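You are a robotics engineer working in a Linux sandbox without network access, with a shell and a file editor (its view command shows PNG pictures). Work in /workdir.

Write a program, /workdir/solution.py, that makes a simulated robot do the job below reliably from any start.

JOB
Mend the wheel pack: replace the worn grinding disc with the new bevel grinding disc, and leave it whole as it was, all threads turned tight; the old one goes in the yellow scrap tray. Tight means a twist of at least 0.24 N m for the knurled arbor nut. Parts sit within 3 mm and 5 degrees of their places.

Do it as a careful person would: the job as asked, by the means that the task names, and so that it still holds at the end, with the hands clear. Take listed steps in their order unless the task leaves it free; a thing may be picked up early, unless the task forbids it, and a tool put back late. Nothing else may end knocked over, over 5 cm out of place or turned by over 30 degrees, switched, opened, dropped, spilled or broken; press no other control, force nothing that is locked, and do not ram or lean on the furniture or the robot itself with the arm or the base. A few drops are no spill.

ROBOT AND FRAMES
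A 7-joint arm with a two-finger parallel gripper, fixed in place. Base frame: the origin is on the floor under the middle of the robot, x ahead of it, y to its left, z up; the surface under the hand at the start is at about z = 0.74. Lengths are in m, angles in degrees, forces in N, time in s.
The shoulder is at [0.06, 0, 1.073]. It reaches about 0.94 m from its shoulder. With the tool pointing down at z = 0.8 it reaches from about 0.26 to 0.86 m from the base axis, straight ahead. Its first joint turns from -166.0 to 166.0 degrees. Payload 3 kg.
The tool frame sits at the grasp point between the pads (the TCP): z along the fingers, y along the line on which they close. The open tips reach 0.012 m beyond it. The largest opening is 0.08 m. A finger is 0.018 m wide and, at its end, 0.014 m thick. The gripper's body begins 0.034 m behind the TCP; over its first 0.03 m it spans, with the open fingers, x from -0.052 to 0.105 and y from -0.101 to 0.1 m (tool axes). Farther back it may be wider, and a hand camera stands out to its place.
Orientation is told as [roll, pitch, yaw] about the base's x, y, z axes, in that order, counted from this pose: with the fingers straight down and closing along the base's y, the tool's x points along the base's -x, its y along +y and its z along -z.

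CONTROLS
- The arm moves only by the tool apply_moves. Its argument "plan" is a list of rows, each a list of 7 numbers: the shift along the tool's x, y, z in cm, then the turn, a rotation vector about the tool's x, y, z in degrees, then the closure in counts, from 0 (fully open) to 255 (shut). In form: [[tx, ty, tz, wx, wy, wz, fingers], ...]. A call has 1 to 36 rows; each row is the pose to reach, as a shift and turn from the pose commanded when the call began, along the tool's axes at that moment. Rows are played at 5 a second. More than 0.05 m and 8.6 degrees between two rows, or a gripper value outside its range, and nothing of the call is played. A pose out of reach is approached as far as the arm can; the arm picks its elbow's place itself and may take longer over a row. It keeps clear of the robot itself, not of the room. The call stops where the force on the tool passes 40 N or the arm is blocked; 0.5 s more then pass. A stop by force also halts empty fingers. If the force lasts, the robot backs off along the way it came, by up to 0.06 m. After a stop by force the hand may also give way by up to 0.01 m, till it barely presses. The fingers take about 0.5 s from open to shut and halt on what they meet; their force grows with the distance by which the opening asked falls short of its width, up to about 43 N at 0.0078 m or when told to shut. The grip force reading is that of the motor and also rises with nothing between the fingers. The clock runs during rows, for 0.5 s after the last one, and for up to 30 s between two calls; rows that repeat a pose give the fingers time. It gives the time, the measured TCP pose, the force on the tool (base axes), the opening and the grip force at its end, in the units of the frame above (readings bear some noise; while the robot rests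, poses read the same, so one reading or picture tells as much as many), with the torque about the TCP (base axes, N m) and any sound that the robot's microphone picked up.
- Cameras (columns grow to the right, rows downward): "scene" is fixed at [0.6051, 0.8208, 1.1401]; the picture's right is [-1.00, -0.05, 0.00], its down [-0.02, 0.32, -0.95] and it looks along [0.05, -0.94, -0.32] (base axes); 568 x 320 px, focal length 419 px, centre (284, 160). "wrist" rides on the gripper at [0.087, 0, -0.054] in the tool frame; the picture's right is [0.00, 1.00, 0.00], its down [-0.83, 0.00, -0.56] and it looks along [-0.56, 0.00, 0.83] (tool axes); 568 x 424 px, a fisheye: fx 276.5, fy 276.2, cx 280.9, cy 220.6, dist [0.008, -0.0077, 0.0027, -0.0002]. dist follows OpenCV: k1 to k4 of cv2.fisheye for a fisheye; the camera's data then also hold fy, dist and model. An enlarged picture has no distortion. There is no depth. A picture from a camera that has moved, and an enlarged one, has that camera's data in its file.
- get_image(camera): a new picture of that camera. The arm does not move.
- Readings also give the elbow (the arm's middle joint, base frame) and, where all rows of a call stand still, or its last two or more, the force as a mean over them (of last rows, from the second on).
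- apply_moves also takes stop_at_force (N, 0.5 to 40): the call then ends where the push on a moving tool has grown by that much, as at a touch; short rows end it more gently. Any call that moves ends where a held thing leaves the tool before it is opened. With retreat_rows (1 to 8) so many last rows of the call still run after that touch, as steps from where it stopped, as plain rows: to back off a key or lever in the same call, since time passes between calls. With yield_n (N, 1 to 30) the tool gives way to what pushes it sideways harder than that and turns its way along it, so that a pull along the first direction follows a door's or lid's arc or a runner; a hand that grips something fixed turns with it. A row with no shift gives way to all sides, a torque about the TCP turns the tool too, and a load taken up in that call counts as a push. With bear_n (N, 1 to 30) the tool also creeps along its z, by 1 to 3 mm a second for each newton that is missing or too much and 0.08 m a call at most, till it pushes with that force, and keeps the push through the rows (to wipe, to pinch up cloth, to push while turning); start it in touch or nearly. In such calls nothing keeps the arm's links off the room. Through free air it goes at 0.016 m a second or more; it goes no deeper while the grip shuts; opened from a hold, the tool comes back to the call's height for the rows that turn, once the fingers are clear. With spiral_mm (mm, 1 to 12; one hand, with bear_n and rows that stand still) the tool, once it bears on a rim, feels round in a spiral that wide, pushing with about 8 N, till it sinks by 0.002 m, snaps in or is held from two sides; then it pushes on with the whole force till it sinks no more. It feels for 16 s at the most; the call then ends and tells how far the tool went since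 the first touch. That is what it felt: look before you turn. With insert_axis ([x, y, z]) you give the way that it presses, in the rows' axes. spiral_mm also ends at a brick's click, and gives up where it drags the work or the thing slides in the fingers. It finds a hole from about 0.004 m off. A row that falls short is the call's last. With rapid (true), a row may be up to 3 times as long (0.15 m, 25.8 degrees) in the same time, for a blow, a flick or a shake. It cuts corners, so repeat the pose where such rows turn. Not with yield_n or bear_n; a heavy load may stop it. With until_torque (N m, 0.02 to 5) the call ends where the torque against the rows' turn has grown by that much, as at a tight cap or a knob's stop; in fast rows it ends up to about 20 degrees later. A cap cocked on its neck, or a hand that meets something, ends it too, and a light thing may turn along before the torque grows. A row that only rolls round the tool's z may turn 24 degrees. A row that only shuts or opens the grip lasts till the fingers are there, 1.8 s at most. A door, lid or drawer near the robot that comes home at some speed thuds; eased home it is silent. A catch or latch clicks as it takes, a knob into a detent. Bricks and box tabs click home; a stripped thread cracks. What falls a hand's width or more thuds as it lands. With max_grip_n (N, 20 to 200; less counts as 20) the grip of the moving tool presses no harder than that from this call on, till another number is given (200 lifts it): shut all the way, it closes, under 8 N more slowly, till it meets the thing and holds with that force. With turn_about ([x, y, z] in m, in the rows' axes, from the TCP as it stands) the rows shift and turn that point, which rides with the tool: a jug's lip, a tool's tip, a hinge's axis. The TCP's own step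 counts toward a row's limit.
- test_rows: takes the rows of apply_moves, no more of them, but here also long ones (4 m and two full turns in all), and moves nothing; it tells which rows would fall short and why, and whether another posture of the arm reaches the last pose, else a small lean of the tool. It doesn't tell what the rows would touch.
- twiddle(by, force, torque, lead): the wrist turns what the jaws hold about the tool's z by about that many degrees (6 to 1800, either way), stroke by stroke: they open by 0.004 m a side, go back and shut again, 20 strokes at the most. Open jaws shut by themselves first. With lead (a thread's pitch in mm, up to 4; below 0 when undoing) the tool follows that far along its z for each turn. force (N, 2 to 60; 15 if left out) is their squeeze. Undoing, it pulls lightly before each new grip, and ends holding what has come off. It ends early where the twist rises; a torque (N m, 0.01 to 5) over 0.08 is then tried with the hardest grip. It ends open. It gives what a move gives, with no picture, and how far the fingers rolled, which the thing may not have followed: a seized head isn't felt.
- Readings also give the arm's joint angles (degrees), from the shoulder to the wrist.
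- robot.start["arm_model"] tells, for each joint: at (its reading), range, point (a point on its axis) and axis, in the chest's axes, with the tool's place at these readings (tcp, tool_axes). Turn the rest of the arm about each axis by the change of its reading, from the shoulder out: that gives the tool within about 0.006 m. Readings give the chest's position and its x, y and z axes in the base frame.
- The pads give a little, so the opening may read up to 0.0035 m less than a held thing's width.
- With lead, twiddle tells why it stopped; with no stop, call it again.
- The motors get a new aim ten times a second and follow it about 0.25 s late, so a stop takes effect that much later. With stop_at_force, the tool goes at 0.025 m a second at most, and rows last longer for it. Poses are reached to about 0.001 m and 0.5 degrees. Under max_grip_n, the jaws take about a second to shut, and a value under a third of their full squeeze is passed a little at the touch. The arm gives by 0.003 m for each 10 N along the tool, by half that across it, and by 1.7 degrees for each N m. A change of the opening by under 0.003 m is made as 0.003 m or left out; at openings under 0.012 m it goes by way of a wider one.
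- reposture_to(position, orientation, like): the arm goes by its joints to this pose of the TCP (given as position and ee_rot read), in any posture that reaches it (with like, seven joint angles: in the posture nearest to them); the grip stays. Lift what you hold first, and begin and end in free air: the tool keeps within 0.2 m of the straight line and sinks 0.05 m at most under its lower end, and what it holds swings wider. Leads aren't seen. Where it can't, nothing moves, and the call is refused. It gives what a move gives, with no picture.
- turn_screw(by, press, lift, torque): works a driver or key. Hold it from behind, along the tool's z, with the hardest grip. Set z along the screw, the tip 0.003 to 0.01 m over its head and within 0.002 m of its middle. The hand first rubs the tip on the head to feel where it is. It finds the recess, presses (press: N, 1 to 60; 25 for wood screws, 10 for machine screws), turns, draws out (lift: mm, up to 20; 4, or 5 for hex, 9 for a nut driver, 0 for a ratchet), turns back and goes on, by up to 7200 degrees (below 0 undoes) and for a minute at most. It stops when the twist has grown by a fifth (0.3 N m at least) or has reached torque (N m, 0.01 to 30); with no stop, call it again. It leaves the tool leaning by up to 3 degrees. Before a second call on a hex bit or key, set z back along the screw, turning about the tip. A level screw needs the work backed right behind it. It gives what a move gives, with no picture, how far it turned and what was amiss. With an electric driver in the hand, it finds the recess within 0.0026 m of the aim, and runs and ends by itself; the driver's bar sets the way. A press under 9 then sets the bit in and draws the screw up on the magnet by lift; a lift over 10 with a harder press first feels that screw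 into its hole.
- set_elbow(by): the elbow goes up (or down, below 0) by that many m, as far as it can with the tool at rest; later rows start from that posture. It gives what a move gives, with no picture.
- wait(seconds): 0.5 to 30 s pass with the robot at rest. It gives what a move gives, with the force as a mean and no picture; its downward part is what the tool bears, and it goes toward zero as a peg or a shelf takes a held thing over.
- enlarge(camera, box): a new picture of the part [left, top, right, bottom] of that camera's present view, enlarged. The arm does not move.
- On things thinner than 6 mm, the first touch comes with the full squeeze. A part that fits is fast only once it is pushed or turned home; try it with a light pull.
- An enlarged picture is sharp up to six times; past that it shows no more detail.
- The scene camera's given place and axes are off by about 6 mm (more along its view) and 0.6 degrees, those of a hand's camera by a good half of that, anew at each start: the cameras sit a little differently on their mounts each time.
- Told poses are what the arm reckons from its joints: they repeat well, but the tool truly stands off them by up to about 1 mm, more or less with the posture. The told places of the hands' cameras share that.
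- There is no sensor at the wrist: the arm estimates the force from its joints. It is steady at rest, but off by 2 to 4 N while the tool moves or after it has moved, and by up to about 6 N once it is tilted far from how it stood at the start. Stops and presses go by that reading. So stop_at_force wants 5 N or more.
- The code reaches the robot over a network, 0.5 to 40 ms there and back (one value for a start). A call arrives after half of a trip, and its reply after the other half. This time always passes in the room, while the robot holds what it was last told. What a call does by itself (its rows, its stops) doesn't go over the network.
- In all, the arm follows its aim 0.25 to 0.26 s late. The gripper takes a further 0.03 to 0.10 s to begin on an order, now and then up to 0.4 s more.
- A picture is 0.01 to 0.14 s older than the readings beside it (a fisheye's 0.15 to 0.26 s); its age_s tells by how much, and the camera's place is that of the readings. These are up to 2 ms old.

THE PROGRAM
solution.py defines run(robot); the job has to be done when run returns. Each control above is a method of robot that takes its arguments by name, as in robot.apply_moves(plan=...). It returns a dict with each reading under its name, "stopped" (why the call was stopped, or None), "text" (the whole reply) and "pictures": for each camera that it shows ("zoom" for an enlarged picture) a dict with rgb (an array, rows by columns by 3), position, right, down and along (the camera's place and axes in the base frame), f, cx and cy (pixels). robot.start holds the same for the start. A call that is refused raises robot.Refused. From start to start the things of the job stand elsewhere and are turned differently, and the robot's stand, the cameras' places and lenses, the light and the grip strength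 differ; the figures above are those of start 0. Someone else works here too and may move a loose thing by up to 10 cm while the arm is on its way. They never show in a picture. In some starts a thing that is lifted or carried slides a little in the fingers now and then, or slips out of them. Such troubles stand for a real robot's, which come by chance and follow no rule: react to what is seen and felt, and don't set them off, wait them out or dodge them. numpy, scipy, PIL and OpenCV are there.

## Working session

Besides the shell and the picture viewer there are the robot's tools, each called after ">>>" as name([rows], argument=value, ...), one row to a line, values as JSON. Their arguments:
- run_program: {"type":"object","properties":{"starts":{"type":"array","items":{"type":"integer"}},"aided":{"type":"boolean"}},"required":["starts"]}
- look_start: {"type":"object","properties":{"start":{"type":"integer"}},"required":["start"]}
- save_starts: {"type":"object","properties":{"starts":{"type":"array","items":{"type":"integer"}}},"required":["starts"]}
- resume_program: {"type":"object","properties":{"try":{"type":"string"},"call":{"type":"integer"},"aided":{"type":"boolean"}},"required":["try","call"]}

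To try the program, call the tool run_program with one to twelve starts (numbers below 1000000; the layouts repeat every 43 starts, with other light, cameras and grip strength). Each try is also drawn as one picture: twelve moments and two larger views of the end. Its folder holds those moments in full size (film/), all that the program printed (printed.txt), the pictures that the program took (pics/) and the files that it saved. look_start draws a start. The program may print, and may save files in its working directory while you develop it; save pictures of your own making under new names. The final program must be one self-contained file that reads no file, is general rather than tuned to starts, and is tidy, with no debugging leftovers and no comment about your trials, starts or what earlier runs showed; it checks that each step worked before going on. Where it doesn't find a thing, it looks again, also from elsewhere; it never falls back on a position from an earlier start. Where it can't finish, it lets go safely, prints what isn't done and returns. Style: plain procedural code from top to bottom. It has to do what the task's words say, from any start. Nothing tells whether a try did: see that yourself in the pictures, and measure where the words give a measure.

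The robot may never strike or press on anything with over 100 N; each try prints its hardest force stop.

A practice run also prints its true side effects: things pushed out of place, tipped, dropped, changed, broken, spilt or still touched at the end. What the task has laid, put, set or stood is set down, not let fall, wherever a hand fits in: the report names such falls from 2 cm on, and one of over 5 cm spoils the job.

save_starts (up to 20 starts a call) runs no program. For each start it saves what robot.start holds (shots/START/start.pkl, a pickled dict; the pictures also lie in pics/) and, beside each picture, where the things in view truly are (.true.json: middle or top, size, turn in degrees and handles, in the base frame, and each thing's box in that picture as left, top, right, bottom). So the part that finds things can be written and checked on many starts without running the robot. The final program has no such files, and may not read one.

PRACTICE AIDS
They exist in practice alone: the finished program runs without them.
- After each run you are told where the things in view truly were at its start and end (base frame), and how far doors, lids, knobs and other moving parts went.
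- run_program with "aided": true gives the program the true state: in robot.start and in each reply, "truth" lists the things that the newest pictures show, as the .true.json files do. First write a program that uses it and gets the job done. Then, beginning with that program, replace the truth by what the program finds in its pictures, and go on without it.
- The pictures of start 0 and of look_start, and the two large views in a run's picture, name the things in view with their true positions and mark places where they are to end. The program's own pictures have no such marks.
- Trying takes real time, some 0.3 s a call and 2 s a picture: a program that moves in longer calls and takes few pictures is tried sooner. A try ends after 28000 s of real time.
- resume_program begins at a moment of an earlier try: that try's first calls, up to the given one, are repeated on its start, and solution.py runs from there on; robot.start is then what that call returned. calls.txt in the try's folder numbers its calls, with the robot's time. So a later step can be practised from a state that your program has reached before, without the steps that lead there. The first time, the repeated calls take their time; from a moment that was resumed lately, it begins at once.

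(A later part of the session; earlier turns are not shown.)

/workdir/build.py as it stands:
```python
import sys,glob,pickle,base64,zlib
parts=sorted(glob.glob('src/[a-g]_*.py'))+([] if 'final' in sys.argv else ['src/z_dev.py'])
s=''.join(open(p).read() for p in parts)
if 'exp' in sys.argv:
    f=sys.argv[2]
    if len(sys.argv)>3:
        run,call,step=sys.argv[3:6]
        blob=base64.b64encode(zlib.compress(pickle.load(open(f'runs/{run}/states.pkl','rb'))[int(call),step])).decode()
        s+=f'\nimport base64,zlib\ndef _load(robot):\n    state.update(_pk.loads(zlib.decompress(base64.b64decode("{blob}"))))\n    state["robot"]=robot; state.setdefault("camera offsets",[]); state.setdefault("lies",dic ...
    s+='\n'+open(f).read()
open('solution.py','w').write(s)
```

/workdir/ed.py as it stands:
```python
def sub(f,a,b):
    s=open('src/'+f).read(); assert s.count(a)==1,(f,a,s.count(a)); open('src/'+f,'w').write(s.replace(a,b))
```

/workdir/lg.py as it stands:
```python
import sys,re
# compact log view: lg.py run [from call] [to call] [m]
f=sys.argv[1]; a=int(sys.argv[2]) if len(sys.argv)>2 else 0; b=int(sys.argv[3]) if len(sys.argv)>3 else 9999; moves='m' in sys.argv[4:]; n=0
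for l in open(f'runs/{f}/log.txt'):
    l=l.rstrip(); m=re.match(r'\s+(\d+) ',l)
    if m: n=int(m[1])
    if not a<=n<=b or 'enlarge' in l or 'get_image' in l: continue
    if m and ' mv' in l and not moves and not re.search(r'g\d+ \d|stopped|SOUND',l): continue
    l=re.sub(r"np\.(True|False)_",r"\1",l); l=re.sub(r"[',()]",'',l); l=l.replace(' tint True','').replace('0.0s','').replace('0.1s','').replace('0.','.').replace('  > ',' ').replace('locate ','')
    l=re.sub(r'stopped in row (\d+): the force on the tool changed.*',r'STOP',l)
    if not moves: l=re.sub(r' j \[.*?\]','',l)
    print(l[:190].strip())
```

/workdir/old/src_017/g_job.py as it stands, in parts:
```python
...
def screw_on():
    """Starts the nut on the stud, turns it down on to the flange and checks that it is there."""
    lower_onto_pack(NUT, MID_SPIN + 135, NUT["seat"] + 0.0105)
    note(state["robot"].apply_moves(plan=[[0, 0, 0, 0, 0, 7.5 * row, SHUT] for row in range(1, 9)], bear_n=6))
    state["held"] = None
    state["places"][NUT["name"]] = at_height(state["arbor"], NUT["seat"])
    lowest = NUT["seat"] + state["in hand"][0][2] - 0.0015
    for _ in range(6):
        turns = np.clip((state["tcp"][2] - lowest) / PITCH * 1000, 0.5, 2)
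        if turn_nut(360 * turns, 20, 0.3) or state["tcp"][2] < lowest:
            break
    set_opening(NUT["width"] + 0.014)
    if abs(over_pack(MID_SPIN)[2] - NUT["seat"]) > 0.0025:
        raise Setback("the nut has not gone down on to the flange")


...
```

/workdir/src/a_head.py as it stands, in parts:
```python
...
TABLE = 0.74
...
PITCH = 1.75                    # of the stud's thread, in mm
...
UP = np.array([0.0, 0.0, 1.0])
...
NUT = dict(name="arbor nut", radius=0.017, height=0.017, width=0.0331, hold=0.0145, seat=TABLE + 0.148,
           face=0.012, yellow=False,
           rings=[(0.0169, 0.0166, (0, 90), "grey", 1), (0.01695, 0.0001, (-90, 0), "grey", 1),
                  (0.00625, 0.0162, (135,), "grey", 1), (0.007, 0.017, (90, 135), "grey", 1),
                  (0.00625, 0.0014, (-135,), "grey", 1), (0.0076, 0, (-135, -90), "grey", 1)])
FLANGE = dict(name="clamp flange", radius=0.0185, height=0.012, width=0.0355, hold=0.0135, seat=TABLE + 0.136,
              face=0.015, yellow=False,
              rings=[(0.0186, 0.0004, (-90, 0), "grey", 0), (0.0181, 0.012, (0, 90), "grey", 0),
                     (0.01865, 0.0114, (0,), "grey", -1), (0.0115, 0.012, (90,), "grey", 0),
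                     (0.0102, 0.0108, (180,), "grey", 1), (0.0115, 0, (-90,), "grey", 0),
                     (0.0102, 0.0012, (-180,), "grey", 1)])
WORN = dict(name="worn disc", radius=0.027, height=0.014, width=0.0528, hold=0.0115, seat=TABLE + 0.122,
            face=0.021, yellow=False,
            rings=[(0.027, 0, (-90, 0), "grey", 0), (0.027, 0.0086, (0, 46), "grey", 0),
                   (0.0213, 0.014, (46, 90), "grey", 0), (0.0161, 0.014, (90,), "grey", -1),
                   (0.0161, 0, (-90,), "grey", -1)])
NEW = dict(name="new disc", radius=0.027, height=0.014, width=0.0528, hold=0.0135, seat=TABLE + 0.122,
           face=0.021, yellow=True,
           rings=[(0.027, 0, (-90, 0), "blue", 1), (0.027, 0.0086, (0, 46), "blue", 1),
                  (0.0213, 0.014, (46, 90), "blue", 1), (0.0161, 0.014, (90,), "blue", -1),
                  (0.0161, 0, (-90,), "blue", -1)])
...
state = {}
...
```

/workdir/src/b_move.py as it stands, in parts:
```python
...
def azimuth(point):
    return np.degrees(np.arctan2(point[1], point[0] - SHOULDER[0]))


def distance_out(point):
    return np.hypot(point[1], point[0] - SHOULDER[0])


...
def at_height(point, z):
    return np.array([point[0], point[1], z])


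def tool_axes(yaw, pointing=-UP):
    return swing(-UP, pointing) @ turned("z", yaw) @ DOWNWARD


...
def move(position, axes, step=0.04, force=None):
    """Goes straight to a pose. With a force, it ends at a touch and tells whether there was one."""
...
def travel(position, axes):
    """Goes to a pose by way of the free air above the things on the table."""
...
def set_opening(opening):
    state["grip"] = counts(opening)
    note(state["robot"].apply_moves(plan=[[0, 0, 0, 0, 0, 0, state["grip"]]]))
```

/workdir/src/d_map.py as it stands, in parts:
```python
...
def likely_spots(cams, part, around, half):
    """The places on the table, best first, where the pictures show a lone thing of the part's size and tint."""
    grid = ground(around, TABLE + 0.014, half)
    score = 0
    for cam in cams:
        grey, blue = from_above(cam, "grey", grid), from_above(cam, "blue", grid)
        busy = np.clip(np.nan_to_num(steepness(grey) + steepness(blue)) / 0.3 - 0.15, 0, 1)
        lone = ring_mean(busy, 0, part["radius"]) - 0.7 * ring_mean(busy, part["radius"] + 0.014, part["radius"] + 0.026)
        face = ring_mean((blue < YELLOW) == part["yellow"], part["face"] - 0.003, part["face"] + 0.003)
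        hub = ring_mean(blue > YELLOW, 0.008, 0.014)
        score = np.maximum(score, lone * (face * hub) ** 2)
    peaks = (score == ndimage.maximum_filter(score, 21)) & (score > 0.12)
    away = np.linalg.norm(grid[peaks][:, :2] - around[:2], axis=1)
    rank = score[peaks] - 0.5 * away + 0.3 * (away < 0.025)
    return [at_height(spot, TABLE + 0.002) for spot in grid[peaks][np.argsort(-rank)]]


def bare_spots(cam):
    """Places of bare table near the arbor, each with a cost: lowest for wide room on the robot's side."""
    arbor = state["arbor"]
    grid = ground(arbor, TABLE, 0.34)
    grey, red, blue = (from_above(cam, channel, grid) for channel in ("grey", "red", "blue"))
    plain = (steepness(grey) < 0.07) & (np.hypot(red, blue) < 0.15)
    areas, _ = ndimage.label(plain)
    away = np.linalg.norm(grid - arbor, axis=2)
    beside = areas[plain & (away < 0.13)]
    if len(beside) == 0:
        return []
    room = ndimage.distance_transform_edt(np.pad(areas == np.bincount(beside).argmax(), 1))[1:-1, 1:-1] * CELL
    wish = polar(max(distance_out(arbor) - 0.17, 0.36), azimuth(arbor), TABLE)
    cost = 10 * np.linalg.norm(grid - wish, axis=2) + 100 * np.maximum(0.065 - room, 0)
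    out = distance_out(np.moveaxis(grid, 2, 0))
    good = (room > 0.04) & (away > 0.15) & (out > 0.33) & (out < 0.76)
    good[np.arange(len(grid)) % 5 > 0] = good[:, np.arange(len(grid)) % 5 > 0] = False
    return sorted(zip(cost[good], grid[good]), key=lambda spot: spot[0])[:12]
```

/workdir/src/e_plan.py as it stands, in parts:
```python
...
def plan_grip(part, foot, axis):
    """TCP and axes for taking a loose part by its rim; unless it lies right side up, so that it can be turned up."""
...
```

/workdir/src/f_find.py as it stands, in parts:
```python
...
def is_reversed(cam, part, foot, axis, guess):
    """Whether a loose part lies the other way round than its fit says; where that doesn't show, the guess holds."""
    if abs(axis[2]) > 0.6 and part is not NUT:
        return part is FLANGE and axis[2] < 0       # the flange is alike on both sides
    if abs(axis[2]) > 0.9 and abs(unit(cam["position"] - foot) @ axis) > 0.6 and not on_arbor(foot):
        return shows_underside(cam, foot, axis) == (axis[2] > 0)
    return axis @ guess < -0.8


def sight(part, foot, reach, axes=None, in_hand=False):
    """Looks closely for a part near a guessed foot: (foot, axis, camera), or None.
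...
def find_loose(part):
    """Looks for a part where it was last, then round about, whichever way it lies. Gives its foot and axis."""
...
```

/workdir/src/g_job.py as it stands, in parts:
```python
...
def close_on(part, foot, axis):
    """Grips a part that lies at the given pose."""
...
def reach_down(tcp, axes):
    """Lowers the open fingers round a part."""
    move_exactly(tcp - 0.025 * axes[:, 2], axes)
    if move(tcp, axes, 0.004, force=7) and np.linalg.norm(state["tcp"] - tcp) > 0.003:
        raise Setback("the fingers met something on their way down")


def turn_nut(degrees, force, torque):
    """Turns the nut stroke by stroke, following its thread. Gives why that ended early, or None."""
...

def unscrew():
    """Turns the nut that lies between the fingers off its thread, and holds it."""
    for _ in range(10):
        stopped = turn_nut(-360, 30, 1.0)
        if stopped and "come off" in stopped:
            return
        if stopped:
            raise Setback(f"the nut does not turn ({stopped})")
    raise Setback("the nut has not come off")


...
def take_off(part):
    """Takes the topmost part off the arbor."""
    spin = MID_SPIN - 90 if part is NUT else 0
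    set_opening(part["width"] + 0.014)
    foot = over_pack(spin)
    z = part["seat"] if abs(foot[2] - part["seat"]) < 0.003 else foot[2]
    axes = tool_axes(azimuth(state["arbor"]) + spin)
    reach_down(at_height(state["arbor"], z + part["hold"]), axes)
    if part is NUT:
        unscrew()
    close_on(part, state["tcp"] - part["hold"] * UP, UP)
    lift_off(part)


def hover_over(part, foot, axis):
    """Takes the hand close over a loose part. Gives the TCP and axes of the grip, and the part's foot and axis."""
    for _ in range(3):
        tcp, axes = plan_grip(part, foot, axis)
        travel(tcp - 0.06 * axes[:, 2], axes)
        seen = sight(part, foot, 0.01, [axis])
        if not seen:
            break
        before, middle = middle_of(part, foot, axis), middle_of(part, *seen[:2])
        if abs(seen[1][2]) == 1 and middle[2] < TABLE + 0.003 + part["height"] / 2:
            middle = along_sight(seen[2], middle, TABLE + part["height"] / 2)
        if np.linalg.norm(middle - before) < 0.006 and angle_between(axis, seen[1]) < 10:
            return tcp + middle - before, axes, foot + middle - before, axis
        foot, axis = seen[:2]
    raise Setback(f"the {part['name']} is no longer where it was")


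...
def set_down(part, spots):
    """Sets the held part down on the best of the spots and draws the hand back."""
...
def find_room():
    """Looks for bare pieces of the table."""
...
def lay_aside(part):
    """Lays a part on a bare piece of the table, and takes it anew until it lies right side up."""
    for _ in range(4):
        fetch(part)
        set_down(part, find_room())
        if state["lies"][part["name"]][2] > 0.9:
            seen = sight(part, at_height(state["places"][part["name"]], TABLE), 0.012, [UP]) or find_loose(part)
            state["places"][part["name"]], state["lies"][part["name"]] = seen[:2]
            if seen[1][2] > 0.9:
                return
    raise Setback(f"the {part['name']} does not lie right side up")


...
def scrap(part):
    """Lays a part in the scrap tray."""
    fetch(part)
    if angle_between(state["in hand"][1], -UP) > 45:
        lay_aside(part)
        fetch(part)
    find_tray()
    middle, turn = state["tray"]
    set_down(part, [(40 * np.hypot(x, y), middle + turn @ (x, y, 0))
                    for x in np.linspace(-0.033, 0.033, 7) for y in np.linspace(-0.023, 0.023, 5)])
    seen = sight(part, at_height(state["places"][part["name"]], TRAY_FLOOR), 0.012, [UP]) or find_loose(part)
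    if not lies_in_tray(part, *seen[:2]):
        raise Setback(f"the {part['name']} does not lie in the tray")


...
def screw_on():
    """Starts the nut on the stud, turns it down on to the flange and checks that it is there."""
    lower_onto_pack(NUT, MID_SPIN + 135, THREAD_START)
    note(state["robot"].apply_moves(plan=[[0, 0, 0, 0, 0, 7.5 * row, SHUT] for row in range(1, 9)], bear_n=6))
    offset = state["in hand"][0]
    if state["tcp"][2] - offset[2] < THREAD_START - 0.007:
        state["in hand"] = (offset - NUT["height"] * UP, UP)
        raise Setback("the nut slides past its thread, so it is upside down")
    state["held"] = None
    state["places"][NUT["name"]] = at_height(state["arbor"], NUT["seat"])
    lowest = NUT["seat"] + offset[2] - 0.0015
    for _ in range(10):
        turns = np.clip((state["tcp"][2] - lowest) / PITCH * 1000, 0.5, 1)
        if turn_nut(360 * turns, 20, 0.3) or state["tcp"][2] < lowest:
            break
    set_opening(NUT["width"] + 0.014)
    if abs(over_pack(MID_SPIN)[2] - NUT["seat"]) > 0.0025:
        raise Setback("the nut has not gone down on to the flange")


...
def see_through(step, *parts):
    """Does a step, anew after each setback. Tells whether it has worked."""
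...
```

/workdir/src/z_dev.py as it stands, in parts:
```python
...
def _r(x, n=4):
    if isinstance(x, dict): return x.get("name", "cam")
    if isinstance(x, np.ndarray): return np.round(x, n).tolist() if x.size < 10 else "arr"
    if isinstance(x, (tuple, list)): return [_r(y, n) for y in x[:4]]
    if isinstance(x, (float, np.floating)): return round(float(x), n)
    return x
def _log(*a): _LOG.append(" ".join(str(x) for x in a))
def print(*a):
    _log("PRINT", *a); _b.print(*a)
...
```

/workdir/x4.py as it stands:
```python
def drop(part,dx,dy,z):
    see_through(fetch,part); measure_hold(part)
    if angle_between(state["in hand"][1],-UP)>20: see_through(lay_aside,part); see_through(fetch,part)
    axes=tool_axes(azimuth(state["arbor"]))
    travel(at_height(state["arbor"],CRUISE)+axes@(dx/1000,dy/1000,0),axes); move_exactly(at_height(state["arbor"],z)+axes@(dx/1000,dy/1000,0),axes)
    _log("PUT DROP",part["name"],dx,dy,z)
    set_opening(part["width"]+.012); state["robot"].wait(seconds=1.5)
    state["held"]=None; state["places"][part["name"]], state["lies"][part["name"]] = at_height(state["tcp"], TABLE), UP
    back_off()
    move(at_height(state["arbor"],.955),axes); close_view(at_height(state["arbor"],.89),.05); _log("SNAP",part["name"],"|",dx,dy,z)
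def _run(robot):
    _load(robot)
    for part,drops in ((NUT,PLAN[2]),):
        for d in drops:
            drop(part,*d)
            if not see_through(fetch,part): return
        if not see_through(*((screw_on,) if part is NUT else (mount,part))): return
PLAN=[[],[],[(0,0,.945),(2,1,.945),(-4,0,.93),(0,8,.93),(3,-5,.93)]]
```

>>> resume_program(try="016_start0", call=36)

```text
start 0: the program ran to its end; ended at 402 s after 48 calls; force stops 0; side effects: none; picture: runs/033_start0/film.png
truly, at the start (base frame, m): grinding arbor middle [0.619, 0.014, 0.822], turned -79.0 degrees; blue spacer middle [0.619, 0.014, 0.792], turned -79.0 degrees; flat grinding disc middle [0.619, 0.014, 0.804], turned -79.0 degrees; red spacer middle [0.619, 0.014, 0.817], turned -79.0 degrees; conical grinding disc middle [0.619, 0.014, 0.834], turned -79.0 degrees; purple spacer middle [0.619, 0.014, 0.853], turned -79.0 degrees; bevel grinding disc middle [0.755, -0.247, 0.759], turned 98.0 degrees; clamp flange middle [0.619, 0.014, 0.882], turned -79.0 degrees; knurled arbor nut middle [0.619, 0.014, 0.896], turned -79.0 degrees; worn grinding disc middle [0.619, 0.014, 0.869], turned -79.0 degrees; yellow scrap tray top [0.613, 0.195, 0.744], turned -117.0 degrees
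truly, at the end (base frame, m): grinding arbor middle [0.619, 0.014, 0.822], turned -78.0 degrees; blue spacer middle [0.619, 0.014, 0.792], turned -78.0 degrees; flat grinding disc middle [0.619, 0.014, 0.804], turned -78.0 degrees; red spacer middle [0.619, 0.014, 0.817], turned -78.0 degrees; conical grinding disc middle [0.619, 0.014, 0.834], turned -78.0 degrees; purple spacer middle [0.619, 0.014, 0.853], turned -78.0 degrees; bevel grinding disc middle [0.755, -0.247, 0.759], turned 98.0 degrees; clamp flange middle [0.619, 0.014, 0.882], turned -78.0 degrees; knurled arbor nut middle [0.619, 0.014, 0.907], turned -177.0 degrees; worn grinding disc middle [0.619, 0.014, 0.869], turned -78.0 degrees; yellow scrap tray top [0.613, 0.195, 0.744], turned -117.0 degrees; scrap tray middle [0.613, 0.195, 0.754], turned -117.0 degrees; blue sealing cap middle [0.847, -0.025, 0.758], turned -100.0 degrees; peg board middle [0.737, -0.248, 0.752], turned -115.0 degrees; leaflet middle [1.001, 0.099, 0.873], turned -95.0 degrees
sim time 402.0 calls 48
```

```bash
cd /workdir && grep "twiddle\|PULL" runs/033_start0/log.txt | sed "s/ j \[.*\] e[-.0-9]*//; s/,//g; s/'//g; s/lead: [-.0-9]*//" | cut -c1-200
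```

```text
    4 t201 twiddle {by: -810 force: 30  torque: 0.3} [0.6193 0.0148 0.9203] [0.3 -0.5 -133.4] F [-0.1 -0.6 -3.9] o 0.0333 -810.0 it has come off its thread and is still held
PULL a False
    12 t229 twiddle {by: -360 force: 30  torque: 0.3} [0.6192 0.0141 0.9147] [0.0 0.0 -30.6] F [-0.8 1.0 -1.9] o 0.0512 -3.0 the twist at the wrist rose to the torque asked for
PULL b False
    21 t251 twiddle {by: 90 force: 20  torque: 0.3} [0.619 0.0138 0.9126] [-0.1 -0.3 46.0] F [0.3 2.6 -2.0] o 0.0515 90.0 None
    23 t278 twiddle {by: -900 force: 30  torque: 0.3} [0.6184 0.0141 0.92] [0.2 0.0 -133.6] F [-0.2 0.8 -3.3] o 0.0333 -450.0 it has come off its thread and is still held
PULL 90 False
    31 t298 twiddle {by: 180 force: 20  torque: 0.3} [0.6189 0.0143 0.9119] [-0.1 0.1 -43.4] F [0.5 0.9 -1.5] o 0.0512 180.0 None
    33 t324 twiddle {by: -900 force: 30  torque: 0.3} [0.6189 0.0144 0.9186] [0.1 0.1 -133.8] F [0.7 1.0 -3.9] o 0.0333 -450.0 it has come off its thread and is still held
PULL 180 False
    41 t355 twiddle {by: 360 force: 20  torque: 0.3} [0.6193 0.014 0.9117] [-0.2 -0.1 -43.5] F [1.7 1.0 -0.1] o 0.0512 360.0 None
    43 t395 twiddle {by: -900 force: 30  torque: 0.3} [0.6188 0.0142 0.9196] [-0.1 0.3 -133.5] F [-0.3 0.7 -3.8] o 0.0326 -630.0 it has come off its thread and is still held
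PULL 360 False
```

```bash
cd /workdir && python - <<'E'
from ed import sub
sub('g_job.py','''def unscrew():
    """Turns the nut that lies between the fingers off its thread, and holds it."""
    for _ in range(10):
        stopped = turn_nut(-360, 30, 1.0)
''','''def unscrew(seated):
    """Turns the nut that lies between the fingers off its thread, and holds it.

    A seated nut is broken loose first; one that may only rest on the thread's start is first turned in a little.
    """
    for turn in [(-360, 30, 1.0) if seated else (180, 20, 0.3)] + 5 * [(-720, 30, 0.3)]:
        stopped = turn_nut(*turn)
''')
sub('g_job.py','''    z = part["seat"] if abs(foot[2] - part["seat"]) < 0.003 else foot[2]
    axes = tool_axes(azimuth(state["arbor"]) + spin)
    reach_down(at_height(state["arbor"], z + part["hold"]), axes)
    if part is NUT:
        unscrew()
''','''    seated = abs(foot[2] - part["seat"]) < 0.003
    axes = tool_axes(azimuth(state["arbor"]) + spin)
    reach_down(at_height(state["arbor"], (part["seat"] if seated else foot[2]) + part["hold"]), axes)
    if part is NUT:
        unscrew(seated)
''')
sub('g_job.py','''/ PITCH * 1000, 0.5, 1)''','''/ PITCH * 1000, 0.5, 2)''')
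E
python build.py exp x4.py 016_start0 167 screw_on && python -c "import solution" && echo ok
```

```text
ok
```

>>> resume_program(try="016_start0", call=167)

```text
start 0: the program ran to its end; ended at 1010 s after 563 calls; force stops 0; side effects: pack nut on the floor; picture: runs/034_start0/film.png
truly, at the start (base frame, m): grinding arbor middle [0.619, 0.014, 0.822], turned -79.0 degrees; blue spacer middle [0.619, 0.014, 0.792], turned -79.0 degrees; flat grinding disc middle [0.619, 0.014, 0.804], turned -79.0 degrees; red spacer middle [0.619, 0.014, 0.817], turned -79.0 degrees; conical grinding disc middle [0.619, 0.014, 0.834], turned -79.0 degrees; purple spacer middle [0.619, 0.014, 0.853], turned -79.0 degrees; bevel grinding disc middle [0.755, -0.247, 0.759], turned 98.0 degrees; clamp flange middle [0.619, 0.014, 0.882], turned -79.0 degrees; knurled arbor nut middle [0.619, 0.014, 0.896], turned -79.0 degrees; worn grinding disc middle [0.619, 0.014, 0.869], turned -79.0 degrees; yellow scrap tray top [0.613, 0.195, 0.744], turned -117.0 degrees
truly, at the end (base frame, m): grinding arbor middle [0.619, 0.014, 0.822], turned -79.0 degrees; blue spacer middle [0.619, 0.014, 0.792], turned -79.0 degrees; flat grinding disc middle [0.619, 0.014, 0.804], turned -79.0 degrees; red spacer middle [0.619, 0.014, 0.817], turned -79.0 degrees; conical grinding disc middle [0.619, 0.014, 0.834], turned -79.0 degrees; purple spacer middle [0.619, 0.014, 0.853], turned -79.0 degrees; bevel grinding disc middle [0.619, 0.014, 0.869], turned 128.0 degrees; clamp flange middle [0.619, 0.014, 0.882], turned -78.0 degrees; worn grinding disc middle [0.615, 0.203, 0.751], turned -71.0 degrees; yellow scrap tray top [0.618, 0.212, 0.744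], turned -117.0 degrees; leaflet middle [1.001, 0.099, 0.873], turned -95.0 degrees; scrap tray middle [0.618, 0.212, 0.754], turned -117.0 degrees; blue sealing cap middle [0.847, -0.025, 0.758], turned -100.0 degrees
Setback: the arbor nut is not in sight.
Setback: the arbor nut is not in sight.
Setback: the hand has no room or reach at the arbor nut's place.
Setback: a move was cut short (out of reach).
sim time 1010.3 calls 730
```

```bash
cd /workdir && python lg.py 034_start0 167 900 | grep -v "match_s\|test_rows\|SNAP\|STEP\|measure_hold\|sight none\|share \.[0-5]" | sed 's/ Tz.*e-*\.[0-9]*//; s/ t[0-9]* / /; s/ j \[.*\]//; s/ *[0-9]*\.[0-9]s$//' | cut -c1-150 | awk '/DROP/{p=1} p' | head -120
```

```text
PUT DROP arbor nut 0 0 .945
arbor nut [.6195 .0144 .8988] tilt .4 share 1.00
arbor nut [.6212 .0124 .897] tilt .0 share .73
arbor nut [.6196 .014 .8986] tilt .0 share 1.00
over_pack [.6196 .014 .8986] [.6196 .014 .74]
209 mv7 g104 7 [.6196 .0139 .9133] [-.2 .3 -43.6] F [1.6 .9 .3]
212 twiddle {by: 180 force: 20 lead: 1.75 torque: .3} [.6186 .0144 .9122] [.0 .0 -43.8] F [-.1 -.2 -1.2] o .0518 e.00 18.0 None
214 twiddle {by: -720 force: 30 lead: -1.75 torque: .3} [.6183 .0139 .9198] [.3 .2 -133.2] F [.0 .1 -3.0] o .0336 e-.08 -63.0 it has come off its thre
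216 mv2 g255 12 [.6183 .0135 .9266] [.3 .2 -133.2] F [.2 .1 -3.1]
arbor nut [.6183 .0139 .9304] tilt .6 share 1.00
sight [.2 -.0 14.8] [-.5 .3]
PUT DROP arbor nut 2 1 .945
arbor nut [.6196 .0143 .8989] tilt .5 share 1.00
arbor nut [.6208 .0126 .8969] tilt .0 share .74
arbor nut [.6192 .0142 .8986] tilt .0 share 1.00
over_pack [.6192 .0142 .8986] [.6192 .0142 .74]
240 mv7 g104 7 [.6188 .0145 .913] [.0 .3 -43.4] F [.5 1.5 -.8]
243 twiddle {by: 180 force: 20 lead: 1.75 torque: .3} [.6194 .014 .9128] [.0 .1 -43.8] F [.8 .2 -1.1] o .0509 e-.01 18.0 None
245 twiddle {by: -720 force: 30 lead: -1.75 torque: .3} [.6186 .0137 .9183] [.2 -.2 -133.6] F [-.2 .8 -4.0] o .0326 e-.08 -27.0 it has come off its th
247 mv2 g255 12 [.6188 .0132 .9261] [.2 -.2 -133.6] F [.0 1.6 -3.7]
arbor nut [.6186 .0134 .9312] tilt .3 share 1.00
sight [-.2 .0 13.6] [-.1 -.0]
PUT DROP arbor nut -4 0 .93
likely_spots [[.607 .02 .742] [.833 -.024 .742] [.877 .034 .742] [.719 .014 .742]]
arbor nut [.8829 .0385 .7556] tilt 176.9 share .80
sight [-.0 -.0 -1.0]
plan_grip [.8809 .0386 .7549] spin -10 lean 15
arbor nut [.8815 .0383 .7583] tilt 178.6 share .88
sight [-.0 -.0 -1.0]
293 mv7 g108 7 [.8805 .0386 .7564] [.1 -15.0 -7.4] F [-.3 1.8 -.5]
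plan_release [.451 .0128 .7574] spin 140 lean 15
305 mv15 g255 6 [.4504 .0126 .7562] [-.1 -15.0 142.2] F [-2.2 .1 -.5] STOP
likely_spots [[.447 .012 .742] [.621 .02 .742] [.549 .02 .742] [.615 .196 .742]]
arbor nut [.4484 .0138 .7408] tilt .8 share .68
sight [-.0 -.0 -1.0]
plan_grip [.4502 .0093 .7579] spin 111 lean 33
arbor nut [.4497 .0125 .7582] tilt 179.0 share .89
sight [-.0 -.0 -1.0]
321 mv7 g108 7 [.4508 .0106 .7576] [.0 -33.0 112.4] F [1.1 .2 -2.2]
plan_release [.4396 .0034 .7645] spin -68 lean 60
332 mv15 g255 6 [.4402 .0032 .7627] [-.1 59.8 -67.9] F [-1.0 -.5 -3.6] STOP
likely_spots [[.45 .014 .742] [.626 .026 .742] [.554 -.012 .742] [.55 .028 .742]]
arbor nut [.4575 .0119 .7541] tilt 88.2 share .79
sight [-.36 .93 .03]
plan_grip [.4539 .0212 .7594] spin -72 lean 0
arbor nut [.4576 .0109 .7568] tilt 89.8 share 1.00
sight [-.36 .93 .0]
348 mv7 g108 7 [.4545 .02 .7621] [.0 .1 -69.0] F [.4 1.2 .2]
plan_release [.4388 .0052 .7619] spin -69 lean 53
359 mv15 g255 6 [.4394 .0052 .761] [-.4 53.4 -68.0] F [.6 .8 -1.8] STOP
arbor nut [.4412 -.0041 .7417] tilt 5.4 share .71
likely_spots [[.439 -.006 .742] [.625 .026 .742] [.549 .012 .742] [.565 -.03 .742]]
arbor nut [.4406 -.0045 .7414] tilt 1.4 share .81
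plan_grip [.4407 -.0045 .7552] spin 0 lean 0
arbor nut [.4412 -.0047 .7403] tilt .7 share .96
376 mv7 g108 7 [.4411 -.0052 .7546] [-.1 .1 -.6] F [-.5 1.3 .7]
PUT DROP arbor nut 0 8 .93
likely_spots [[.603 .022 .742] [.833 -.024 .742] [.725 .008 .742] [1.095 .168 .742]]
likely_spots [[.607 .018 .742] [.831 -.024 .742] [.615 .206 .742] [.751 .022 .742]]
likely_spots [[.605 .01 .742] [.831 -.028 .742] [1.077 .296 .742] [1.003 .304 .742]]
467 set_elbow {by: .3} [.4683 .2097 1.0597] [.1 -.2 27.4] F [-1.2 1.6 .0] o .0448 e.03 None None
likely_spots [[.617 .018 .742] [.831 -.018 .742] [.615 .204 .742] [.689 -.008 .742]]
likely_spots [[.613 .016 .742] [.831 -.024 .742] [.615 .206 .742] [1.065 .15 .742]]
PRINT Setback: the arbor nut is not in sight.
likely_spots [[.603 .022 .742] [.833 -.024 .742] [.725 .008 .742] [.615 .208 .742]]
likely_spots [[.605 .014 .742] [.831 -.024 .742] [.615 .206 .742] [1.059 .152 .742]]
likely_spots [[.615 .014 .742] [.831 -.028 .742] [1.003 .304 .742] [1.077 .298 .742]]
likely_spots [[.617 .018 .742] [.831 -.018 .742] [.615 .204 .742] [.687 -.01 .742]]
likely_spots [[.613 .016 .742] [.831 -.024 .742] [1.059 .152 .742] [.615 .206 .742]]
PRINT Setback: the arbor nut is not in sight.
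likely_spots [[.603 .024 .742] [.831 -.022 .742] [.723 .008 .742] [1.093 .168 .742]]
likely_spots [[.607 .022 .742] [.831 -.024 .742] [.615 .206 .742] [.753 .022 .742]]
likely_spots [[.613 .014 .742] [.831 -.028 .742] [1.075 .296 .742] [1.003 .304 .742]]
arbor nut [1.0121 .3235 .771] tilt 10.3 share .66
sight [.13 -.98 -.18]
PRINT Setback: the hand has no room or reach at the arbor nuts place.
likely_spots [[.99 .262 .742] [1.052 .332 .742] [.84 -.012 .742] [1.206 .298 .742]]
PRINT Setback: a move was cut short out of reach.
```

View /workdir/runs/034_start0/film.png

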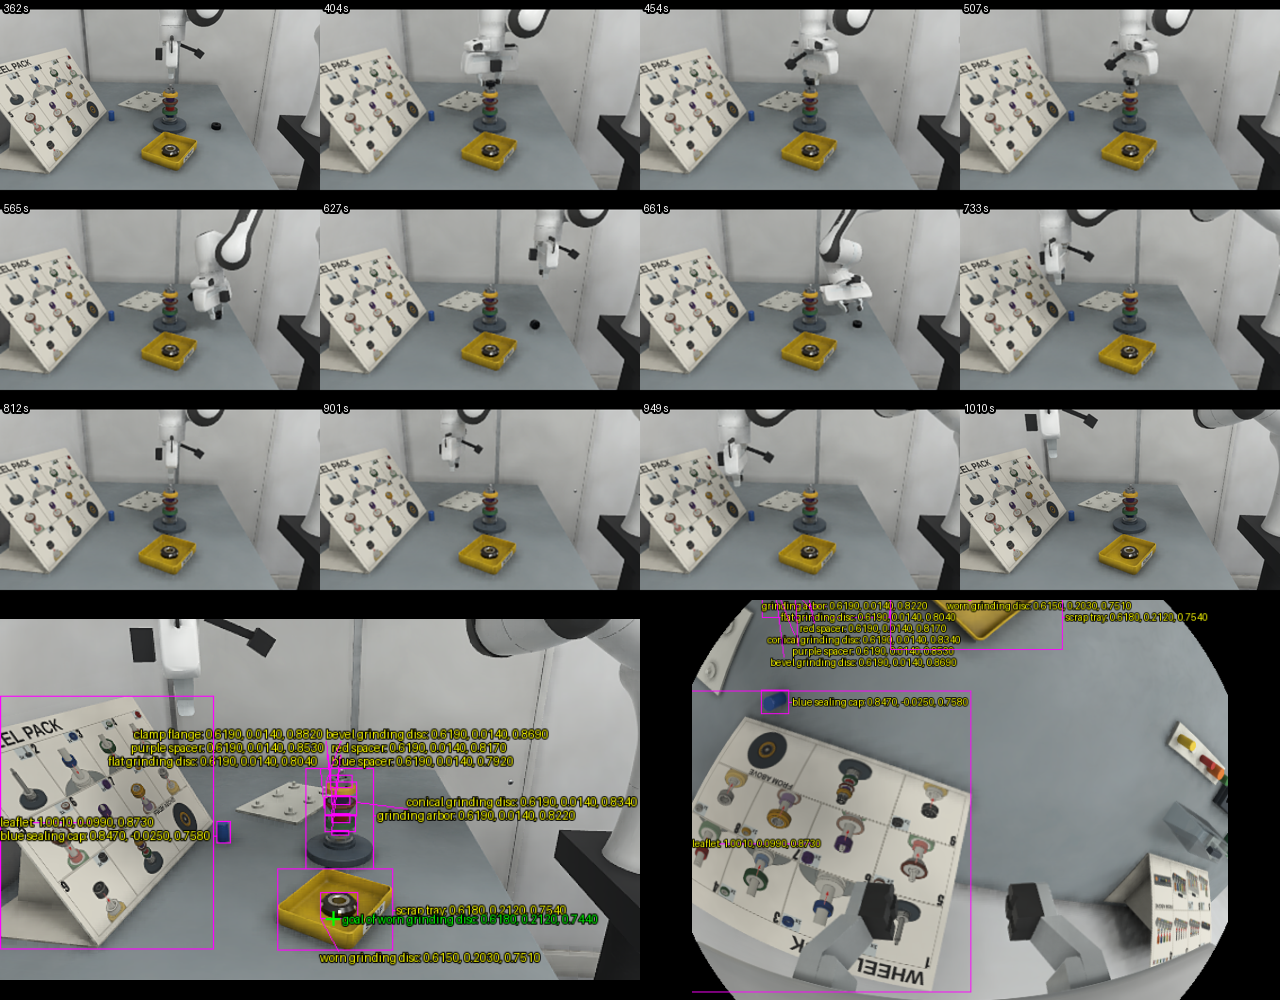

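```bash
cd /workdir && python - <<'E'
from ed import sub
sub('d_map.py','''    peaks = (score == ndimage.maximum_filter(score, 21)) & (score > 0.12)
''','''    out = distance_out(np.moveaxis(grid, 2, 0))
    peaks = (score == ndimage.maximum_filter(score, 21)) & (score > 0.12) & (out > 0.22) & (out < 0.9)
''')
sub('f_find.py','''        return part is FLANGE and axis[2] < 0       # the flange is alike on both sides
''','''        return part is not NEW and axis[2] < 0      # for the flange and the scrap, either side will do
''')
sub('g_job.py','''seen = sight(part, foot, 0.01, [axis])''','''seen = sight(part, foot, 0.01, [axis, -axis])''')
sub('g_job.py','''TABLE), 0.012, [UP]) or''','''TABLE), 0.012, [UP, -UP]) or''')
sub('g_job.py','''TRAY_FLOOR), 0.012, [UP]) or''','''TRAY_FLOOR), 0.012, [UP, -UP]) or''')
E
cat > x6.py <<'E'
def fake_turn(part):
    lay_aside(part)
    set_opening(part["width"]+.013)
    foot,axis=find_loose(part); foot=at_height(foot,TABLE); foot,axis=foot+part["height"]*axis,-axis
    tcp,axes=plan_grip(part,foot,axis); travel(tcp-.06*axes[:,2],axes); reach_down(tcp,axes); close_on(part,foot,axis); move(tcp-.05*axes[:,2],axes,.015)
    set_down(part,find_room()); _log("PUT faked",_r(state["lies"][part["name"]]))
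def _run(robot):
    _load(robot)
    fake_turn(NEW); see_through(lay_aside,NEW)
    fake_turn(FLANGE); see_through(lay_aside,FLANGE)
    fake_turn(WORN); see_through(scrap,WORN)
E
python build.py exp x6.py 016_start0 108 mount && python -c "import solution" && echo ok
```

```text
ok
```

>>> resume_program(try="016_start0", call=108)

```text
start 0: the program ran to its end; ended at 1066 s after 734 calls; force stops 2, the hardest at 56 N; side effects: none; picture: runs/035_start0/film.png
truly, at the start (base frame, m): grinding arbor middle [0.619, 0.014, 0.822], turned -79.0 degrees; blue spacer middle [0.619, 0.014, 0.792], turned -79.0 degrees; flat grinding disc middle [0.619, 0.014, 0.804], turned -79.0 degrees; red spacer middle [0.619, 0.014, 0.817], turned -79.0 degrees; conical grinding disc middle [0.619, 0.014, 0.834], turned -79.0 degrees; purple spacer middle [0.619, 0.014, 0.853], turned -79.0 degrees; bevel grinding disc middle [0.755, -0.247, 0.759], turned 98.0 degrees; clamp flange middle [0.619, 0.014, 0.882], turned -79.0 degrees; knurled arbor nut middle [0.619, 0.014, 0.896], turned -79.0 degrees; worn grinding disc middle [0.619, 0.014, 0.869], turned -79.0 degrees; yellow scrap tray top [0.613, 0.195, 0.744], turned -117.0 degrees
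truly, at the end (base frame, m): grinding arbor middle [0.619, 0.014, 0.822], turned -79.0 degrees; blue spacer middle [0.619, 0.014, 0.792], turned -79.0 degrees; flat grinding disc middle [0.619, 0.014, 0.804], turned -79.0 degrees; red spacer middle [0.619, 0.014, 0.817], turned -79.0 degrees; conical grinding disc middle [0.619, 0.014, 0.834], turned -79.0 degrees; purple spacer middle [0.619, 0.014, 0.853], turned -79.0 degrees; bevel grinding disc middle [0.448, 0.113, 0.747], turned 134.0 degrees; clamp flange middle [0.428, -0.1, 0.746], turned 124.0 degrees; knurled arbor nut middle [0.448, 0.014, 0.748], turned -37.0 degrees; worn grinding disc middle [0.522, -0.121, 0.767], turned 66.0 degrees; yellow scrap tray top [0.613, 0.195, 0.744], turned -117.0 degrees; peg board middle [0.737, -0.248, 0.752], turned -115.0 degrees; scrap tray middle [0.613, 0.195, 0.754], turned -117.0 degrees
Setback: a move was cut short (stopped in row 14: the force on the tool passed its limit at 56 N (the readings are from after the stop); the commanded pose is now the measured one).
Setback: a move was cut short (stopped in row 9: the force on the tool passed its limit at 40 N (the readings are from after the stop); the commanded pose is now the measured one).
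Setback: the worn disc is not in sight.
Setback: the hand has no room or reach at the worn disc's place.
sim time 1064.7 calls 842
```

```bash
cd /workdir && python lg.py 035_start0 140 900 | grep -v "match_s\|test_rows\|SNAP\|STEP\|measure_hold\|sight none\|share \.[0-4]\|likely\|mv7 g" | sed 's/ Tz.*e-*\.[0-9]*//; s/ t[0-9]* / /; s/ j \[.*\]//; s/ *[0-9]*\.[0-9]s$//' | cut -c1-130 | head -130
```

```text
140 mv15 g255 6 [.4488 .1139 .7538] [-.1 -.1 16.1] F [-1.2 2.1 .9] STOP
new disc [.4486 .1139 .741] tilt .3 share 1.00
new disc [.4485 .114 .7411] tilt .4 share 1.00
plan_grip [.4484 .114 .7535] spin -0 lean 0
plan_release [.4486 .1139 .7542] spin -0 lean 0
165 mv15 g255 6 [.4495 .1137 .7533] [.0 .4 16.2] F [.4 1.8 -1.0] STOP
PUT faked [-.0 -.0 -1.0]
new disc [.4491 .114 .7407] tilt .4 share 1.00
plan_grip [.449 .1139 .7543] spin -0 lean 0
new disc [.4493 .114 .7409] tilt .2 share 1.00
new disc [.4393 .0094 .9325] tilt .6 share 1.00
sight [.8 .1 12.3] [.4 -.1]
plan_release [.4486 .114 .7539] spin 0 lean 0
194 mv15 g255 6 [.4489 .1138 .7535] [.2 -.1 16.1] F [.3 1.6 -1.5] STOP
new disc [.4479 .1138 .7409] tilt .3 share 1.00
clamp flange [.4194 -.0861 .7398] tilt .1 share .91
plan_grip [.4194 -.0861 .7532] spin 0 lean 0
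clamp flange [.4196 -.0865 .7402] tilt .2 share .96
clamp flange [.44 .0099 .9327] tilt .5 share .91
sight [.1 .2 12.1] [-.4 .3]
plan_release [.4786 -.086 .7532] spin -2 lean 0
226 mv15 g255 6 [.4792 -.0858 .7533] [-.1 .2 -13.2] F [.7 1.7 -.2] STOP
clamp flange [.4793 -.0852 .7404] tilt .2 share .95
clamp flange [.4789 -.0854 .7395] tilt .3 share .88
plan_grip [.4821 -.0881 .7565] spin 150 lean 33
plan_release [.4327 -.0878 .7643] spin -10 lean 60
255 mv15 g255 6 [.4328 -.0881 .7628] [-.3 59.8 -23.3] F [-1.2 1.9 -.6] STOP
PUT faked [-.9219 .3875 .0]
clamp flange [.4517 .0143 .7335] tilt 3.3 share .55
clamp flange [.6223 .1982 .7175] tilt 11.0 share .57
clamp flange [.4391 -.0593 .7593] tilt 9.0 share .77
sight [-.92 .4 -.0]
plan_grip [.4299 -.0553 .7643] spin -15 lean 0
clamp flange [.4393 -.0596 .7593] tilt 9.2 share .85
sight [-.92 .4 -.0]
plan_release [.4265 -.0955 .7625] spin 1 lean 55
329 mv15 g255 6 [.4264 -.0957 .7621] [.4 54.6 -12.9] F [-1.3 .7 2.4] STOP
clamp flange [.4289 -.0998 .7402] tilt .2 share .91
worn disc [.6117 .1938 .7449] tilt .2 share .94
plan_grip [.6116 .1937 .7585] spin -10 lean 0
worn disc [.6117 .1937 .7448] tilt .3 share .92
worn disc [.4404 .0103 .9323] tilt .3 share .97
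sight [-.6 .2 13.2] [.3 -.3]
plan_release [.5286 -.126 .7539] spin 1 lean 0
361 mv15 g255 6 [.5293 -.1261 .7544] [-.1 -.3 -13.9] F [-1.9 1.2 -.4] STOP
worn disc [.5296 -.1259 .7409] tilt .3 share .92
worn disc [.5293 -.1258 .7408] tilt .2 share .92
plan_grip [.5327 -.1282 .7565] spin 160 lean 33
plan_release [.5308 -.127 .7721] spin -9 lean 60
389 mv15 g255 6 [.5306 -.1267 .7699] [.6 59.8 -23.8] F [-1.6 .7 .8] STOP
PUT faked [-.9126 .4089 .0]
461 set_elbow {by: .3} [.4392 .0678 1.0603] [-.2 .1 9.9] F [-.9 -.5 -.8] o .0656 e.03 None None
502 mv14 g45  [.6177 -.5087 .9442] [-1.5 -1.3 -44.6] F [-2.4 5.9 .1] stopped in row 14: the force on the tool passed its limit at 
PRINT Setback: a move was cut short stopped in row 14: the force on the tool passed its limit at 56 N the readings are from after 
613 mv9 g45  [.5925 -.505 .9442] [-.2 .1 -43.2] F [.3 4.8 -.6] stopped in row 9: the force on the tool passed its limit at 40 N th
PRINT Setback: a move was cut short stopped in row 9: the force on the tool passed its limit at 40 N the readings are from after t
684 set_elbow {by: .3} [.4405 .0671 1.0611] [.0 .1 1.0] F [-1.1 .6 -1.1] o .0656 e.01 None None
worn disc [.3048 -.0796 .7454] tilt 9.0 share .53
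PRINT Setback: the worn disc is not in sight.
777 set_elbow {by: .3} [.3547 -.2477 1.0597] [.0 -.2 -39.7] F [-.1 1.1 -.8] o .0656 e-.02 None None
worn disc [.3089 -.0802 .7633] tilt 89.2 share .62
sight [-1.0 .0 .01]
PRINT Setback: the hand has no room or reach at the worn discs place.
```

```bash
cd /workdir && python lg.py 035_start0 389 510 | grep "likely\|share" | sed 's/ *[0-9]*\.[0-9]s$//' | cut -c1-110 | head -14; python - <<'E'
import glob,cv2,numpy as np,re
L=open('runs/035_start0/log.txt').read().split('\n')
fs=sorted(glob.glob('runs/035_start0/pics/*.png')); print(len(fs),sum(' enlarge ' in l or ' get_image ' in l for l in L))
calls=[int(l.split()[0]) for l in L if ' enlarge ' in l or ' get_image ' in l]
fs=fs[-len(calls):]
sel=[(c,f) for c,f in zip(calls,fs) if 389<c<505]
print([(c,f.split('/')[-1][:8]) for c,f in sel])
W=[cv2.imread(f) for c,f in sel if 'wrist' in f]
cv2.imwrite('v/a.png',np.vstack([np.hstack([W[0],W[2]]),np.hstack([cv2.resize(cv2.imread([f for c,f in sel if 'zoom' in f][0]),(568,424)),W[-1]])]))
E
```

```text
likely_spots [[.524 -.126 .742] [.45 .008 .742] [.434 -.106 .742] [.614 .014 .742]]
worn disc [.5201 -.1203 .7536] tilt 91.8 share .48
worn disc [.4538 -.0032 .7503] tilt 91.9 share .27
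worn disc [.4178 -.0975 .7695] tilt 1.9 share .45
worn disc [.6176 -.0079 .7447] tilt 9.8 share .41
likely_spots [[.524 -.126 .742] [.446 .01 .742] [.616 .012 .742] [.718 .048 .742]]
worn disc [.6961 .0366 .7438] tilt 91.0 share .06
worn disc [.5871 -.032 .743] tilt 84.9 share .41
worn disc [.7044 -.1396 .7777] tilt 96.5 share .28
worn disc [.6339 -.2945 .7758] tilt 96.5 share .28
likely_spots [[.526 -.12 .742] [.444 .008 .742] [.616 .016 .742] [.424 -.108 .742]]
worn disc [.8389 -.0345 .7587] tilt 88.9 share .22
worn disc [.8784 -.029 .749] tilt 87.3 share .16
worn disc [.7584 .1043 .749] tilt 9.0 share .00
228 227
[(396, '428_wris'), (398, '430_zoom'), (401, '433_wris'), (403, '435_zoom'), (406, '438_wris'), (408, '440_zoom'), (411, '444_wris'), (413, '446_zoom'), (416, '449_wris'), (419, '452_wris'), (421, '454_zoom'), (424, '457_wris'), (426, '459_zoom'), (429, '462_wris'), (431, '464_zoom'), (434, '467_wris'), (436, '469_zoom'), (439, '472_wris'), (442, '475_wris'), (444, '477_zoom'), (447, '481_wris'), (449, '483_zoom'), (452, '486_wris'), (454, '488_zoom'), (457, '491_wris'), (459, '493_zoom'), (463, '497_wris'), (466, '500_wris'), (468, '502_zoom'), (471, '505_wris'), (473, '507_zoom'), (476, '510_wris'), (478, '512_zoom'), (481, '515_wris'), (483, '517_zoom'), (486, '521_wris'), (489, '524_wris'), (491, '526_zoom'), (494, '529_wris'), (496, '531_zoom'), (499, '534_wris'), (501, '536_zoom')]
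```

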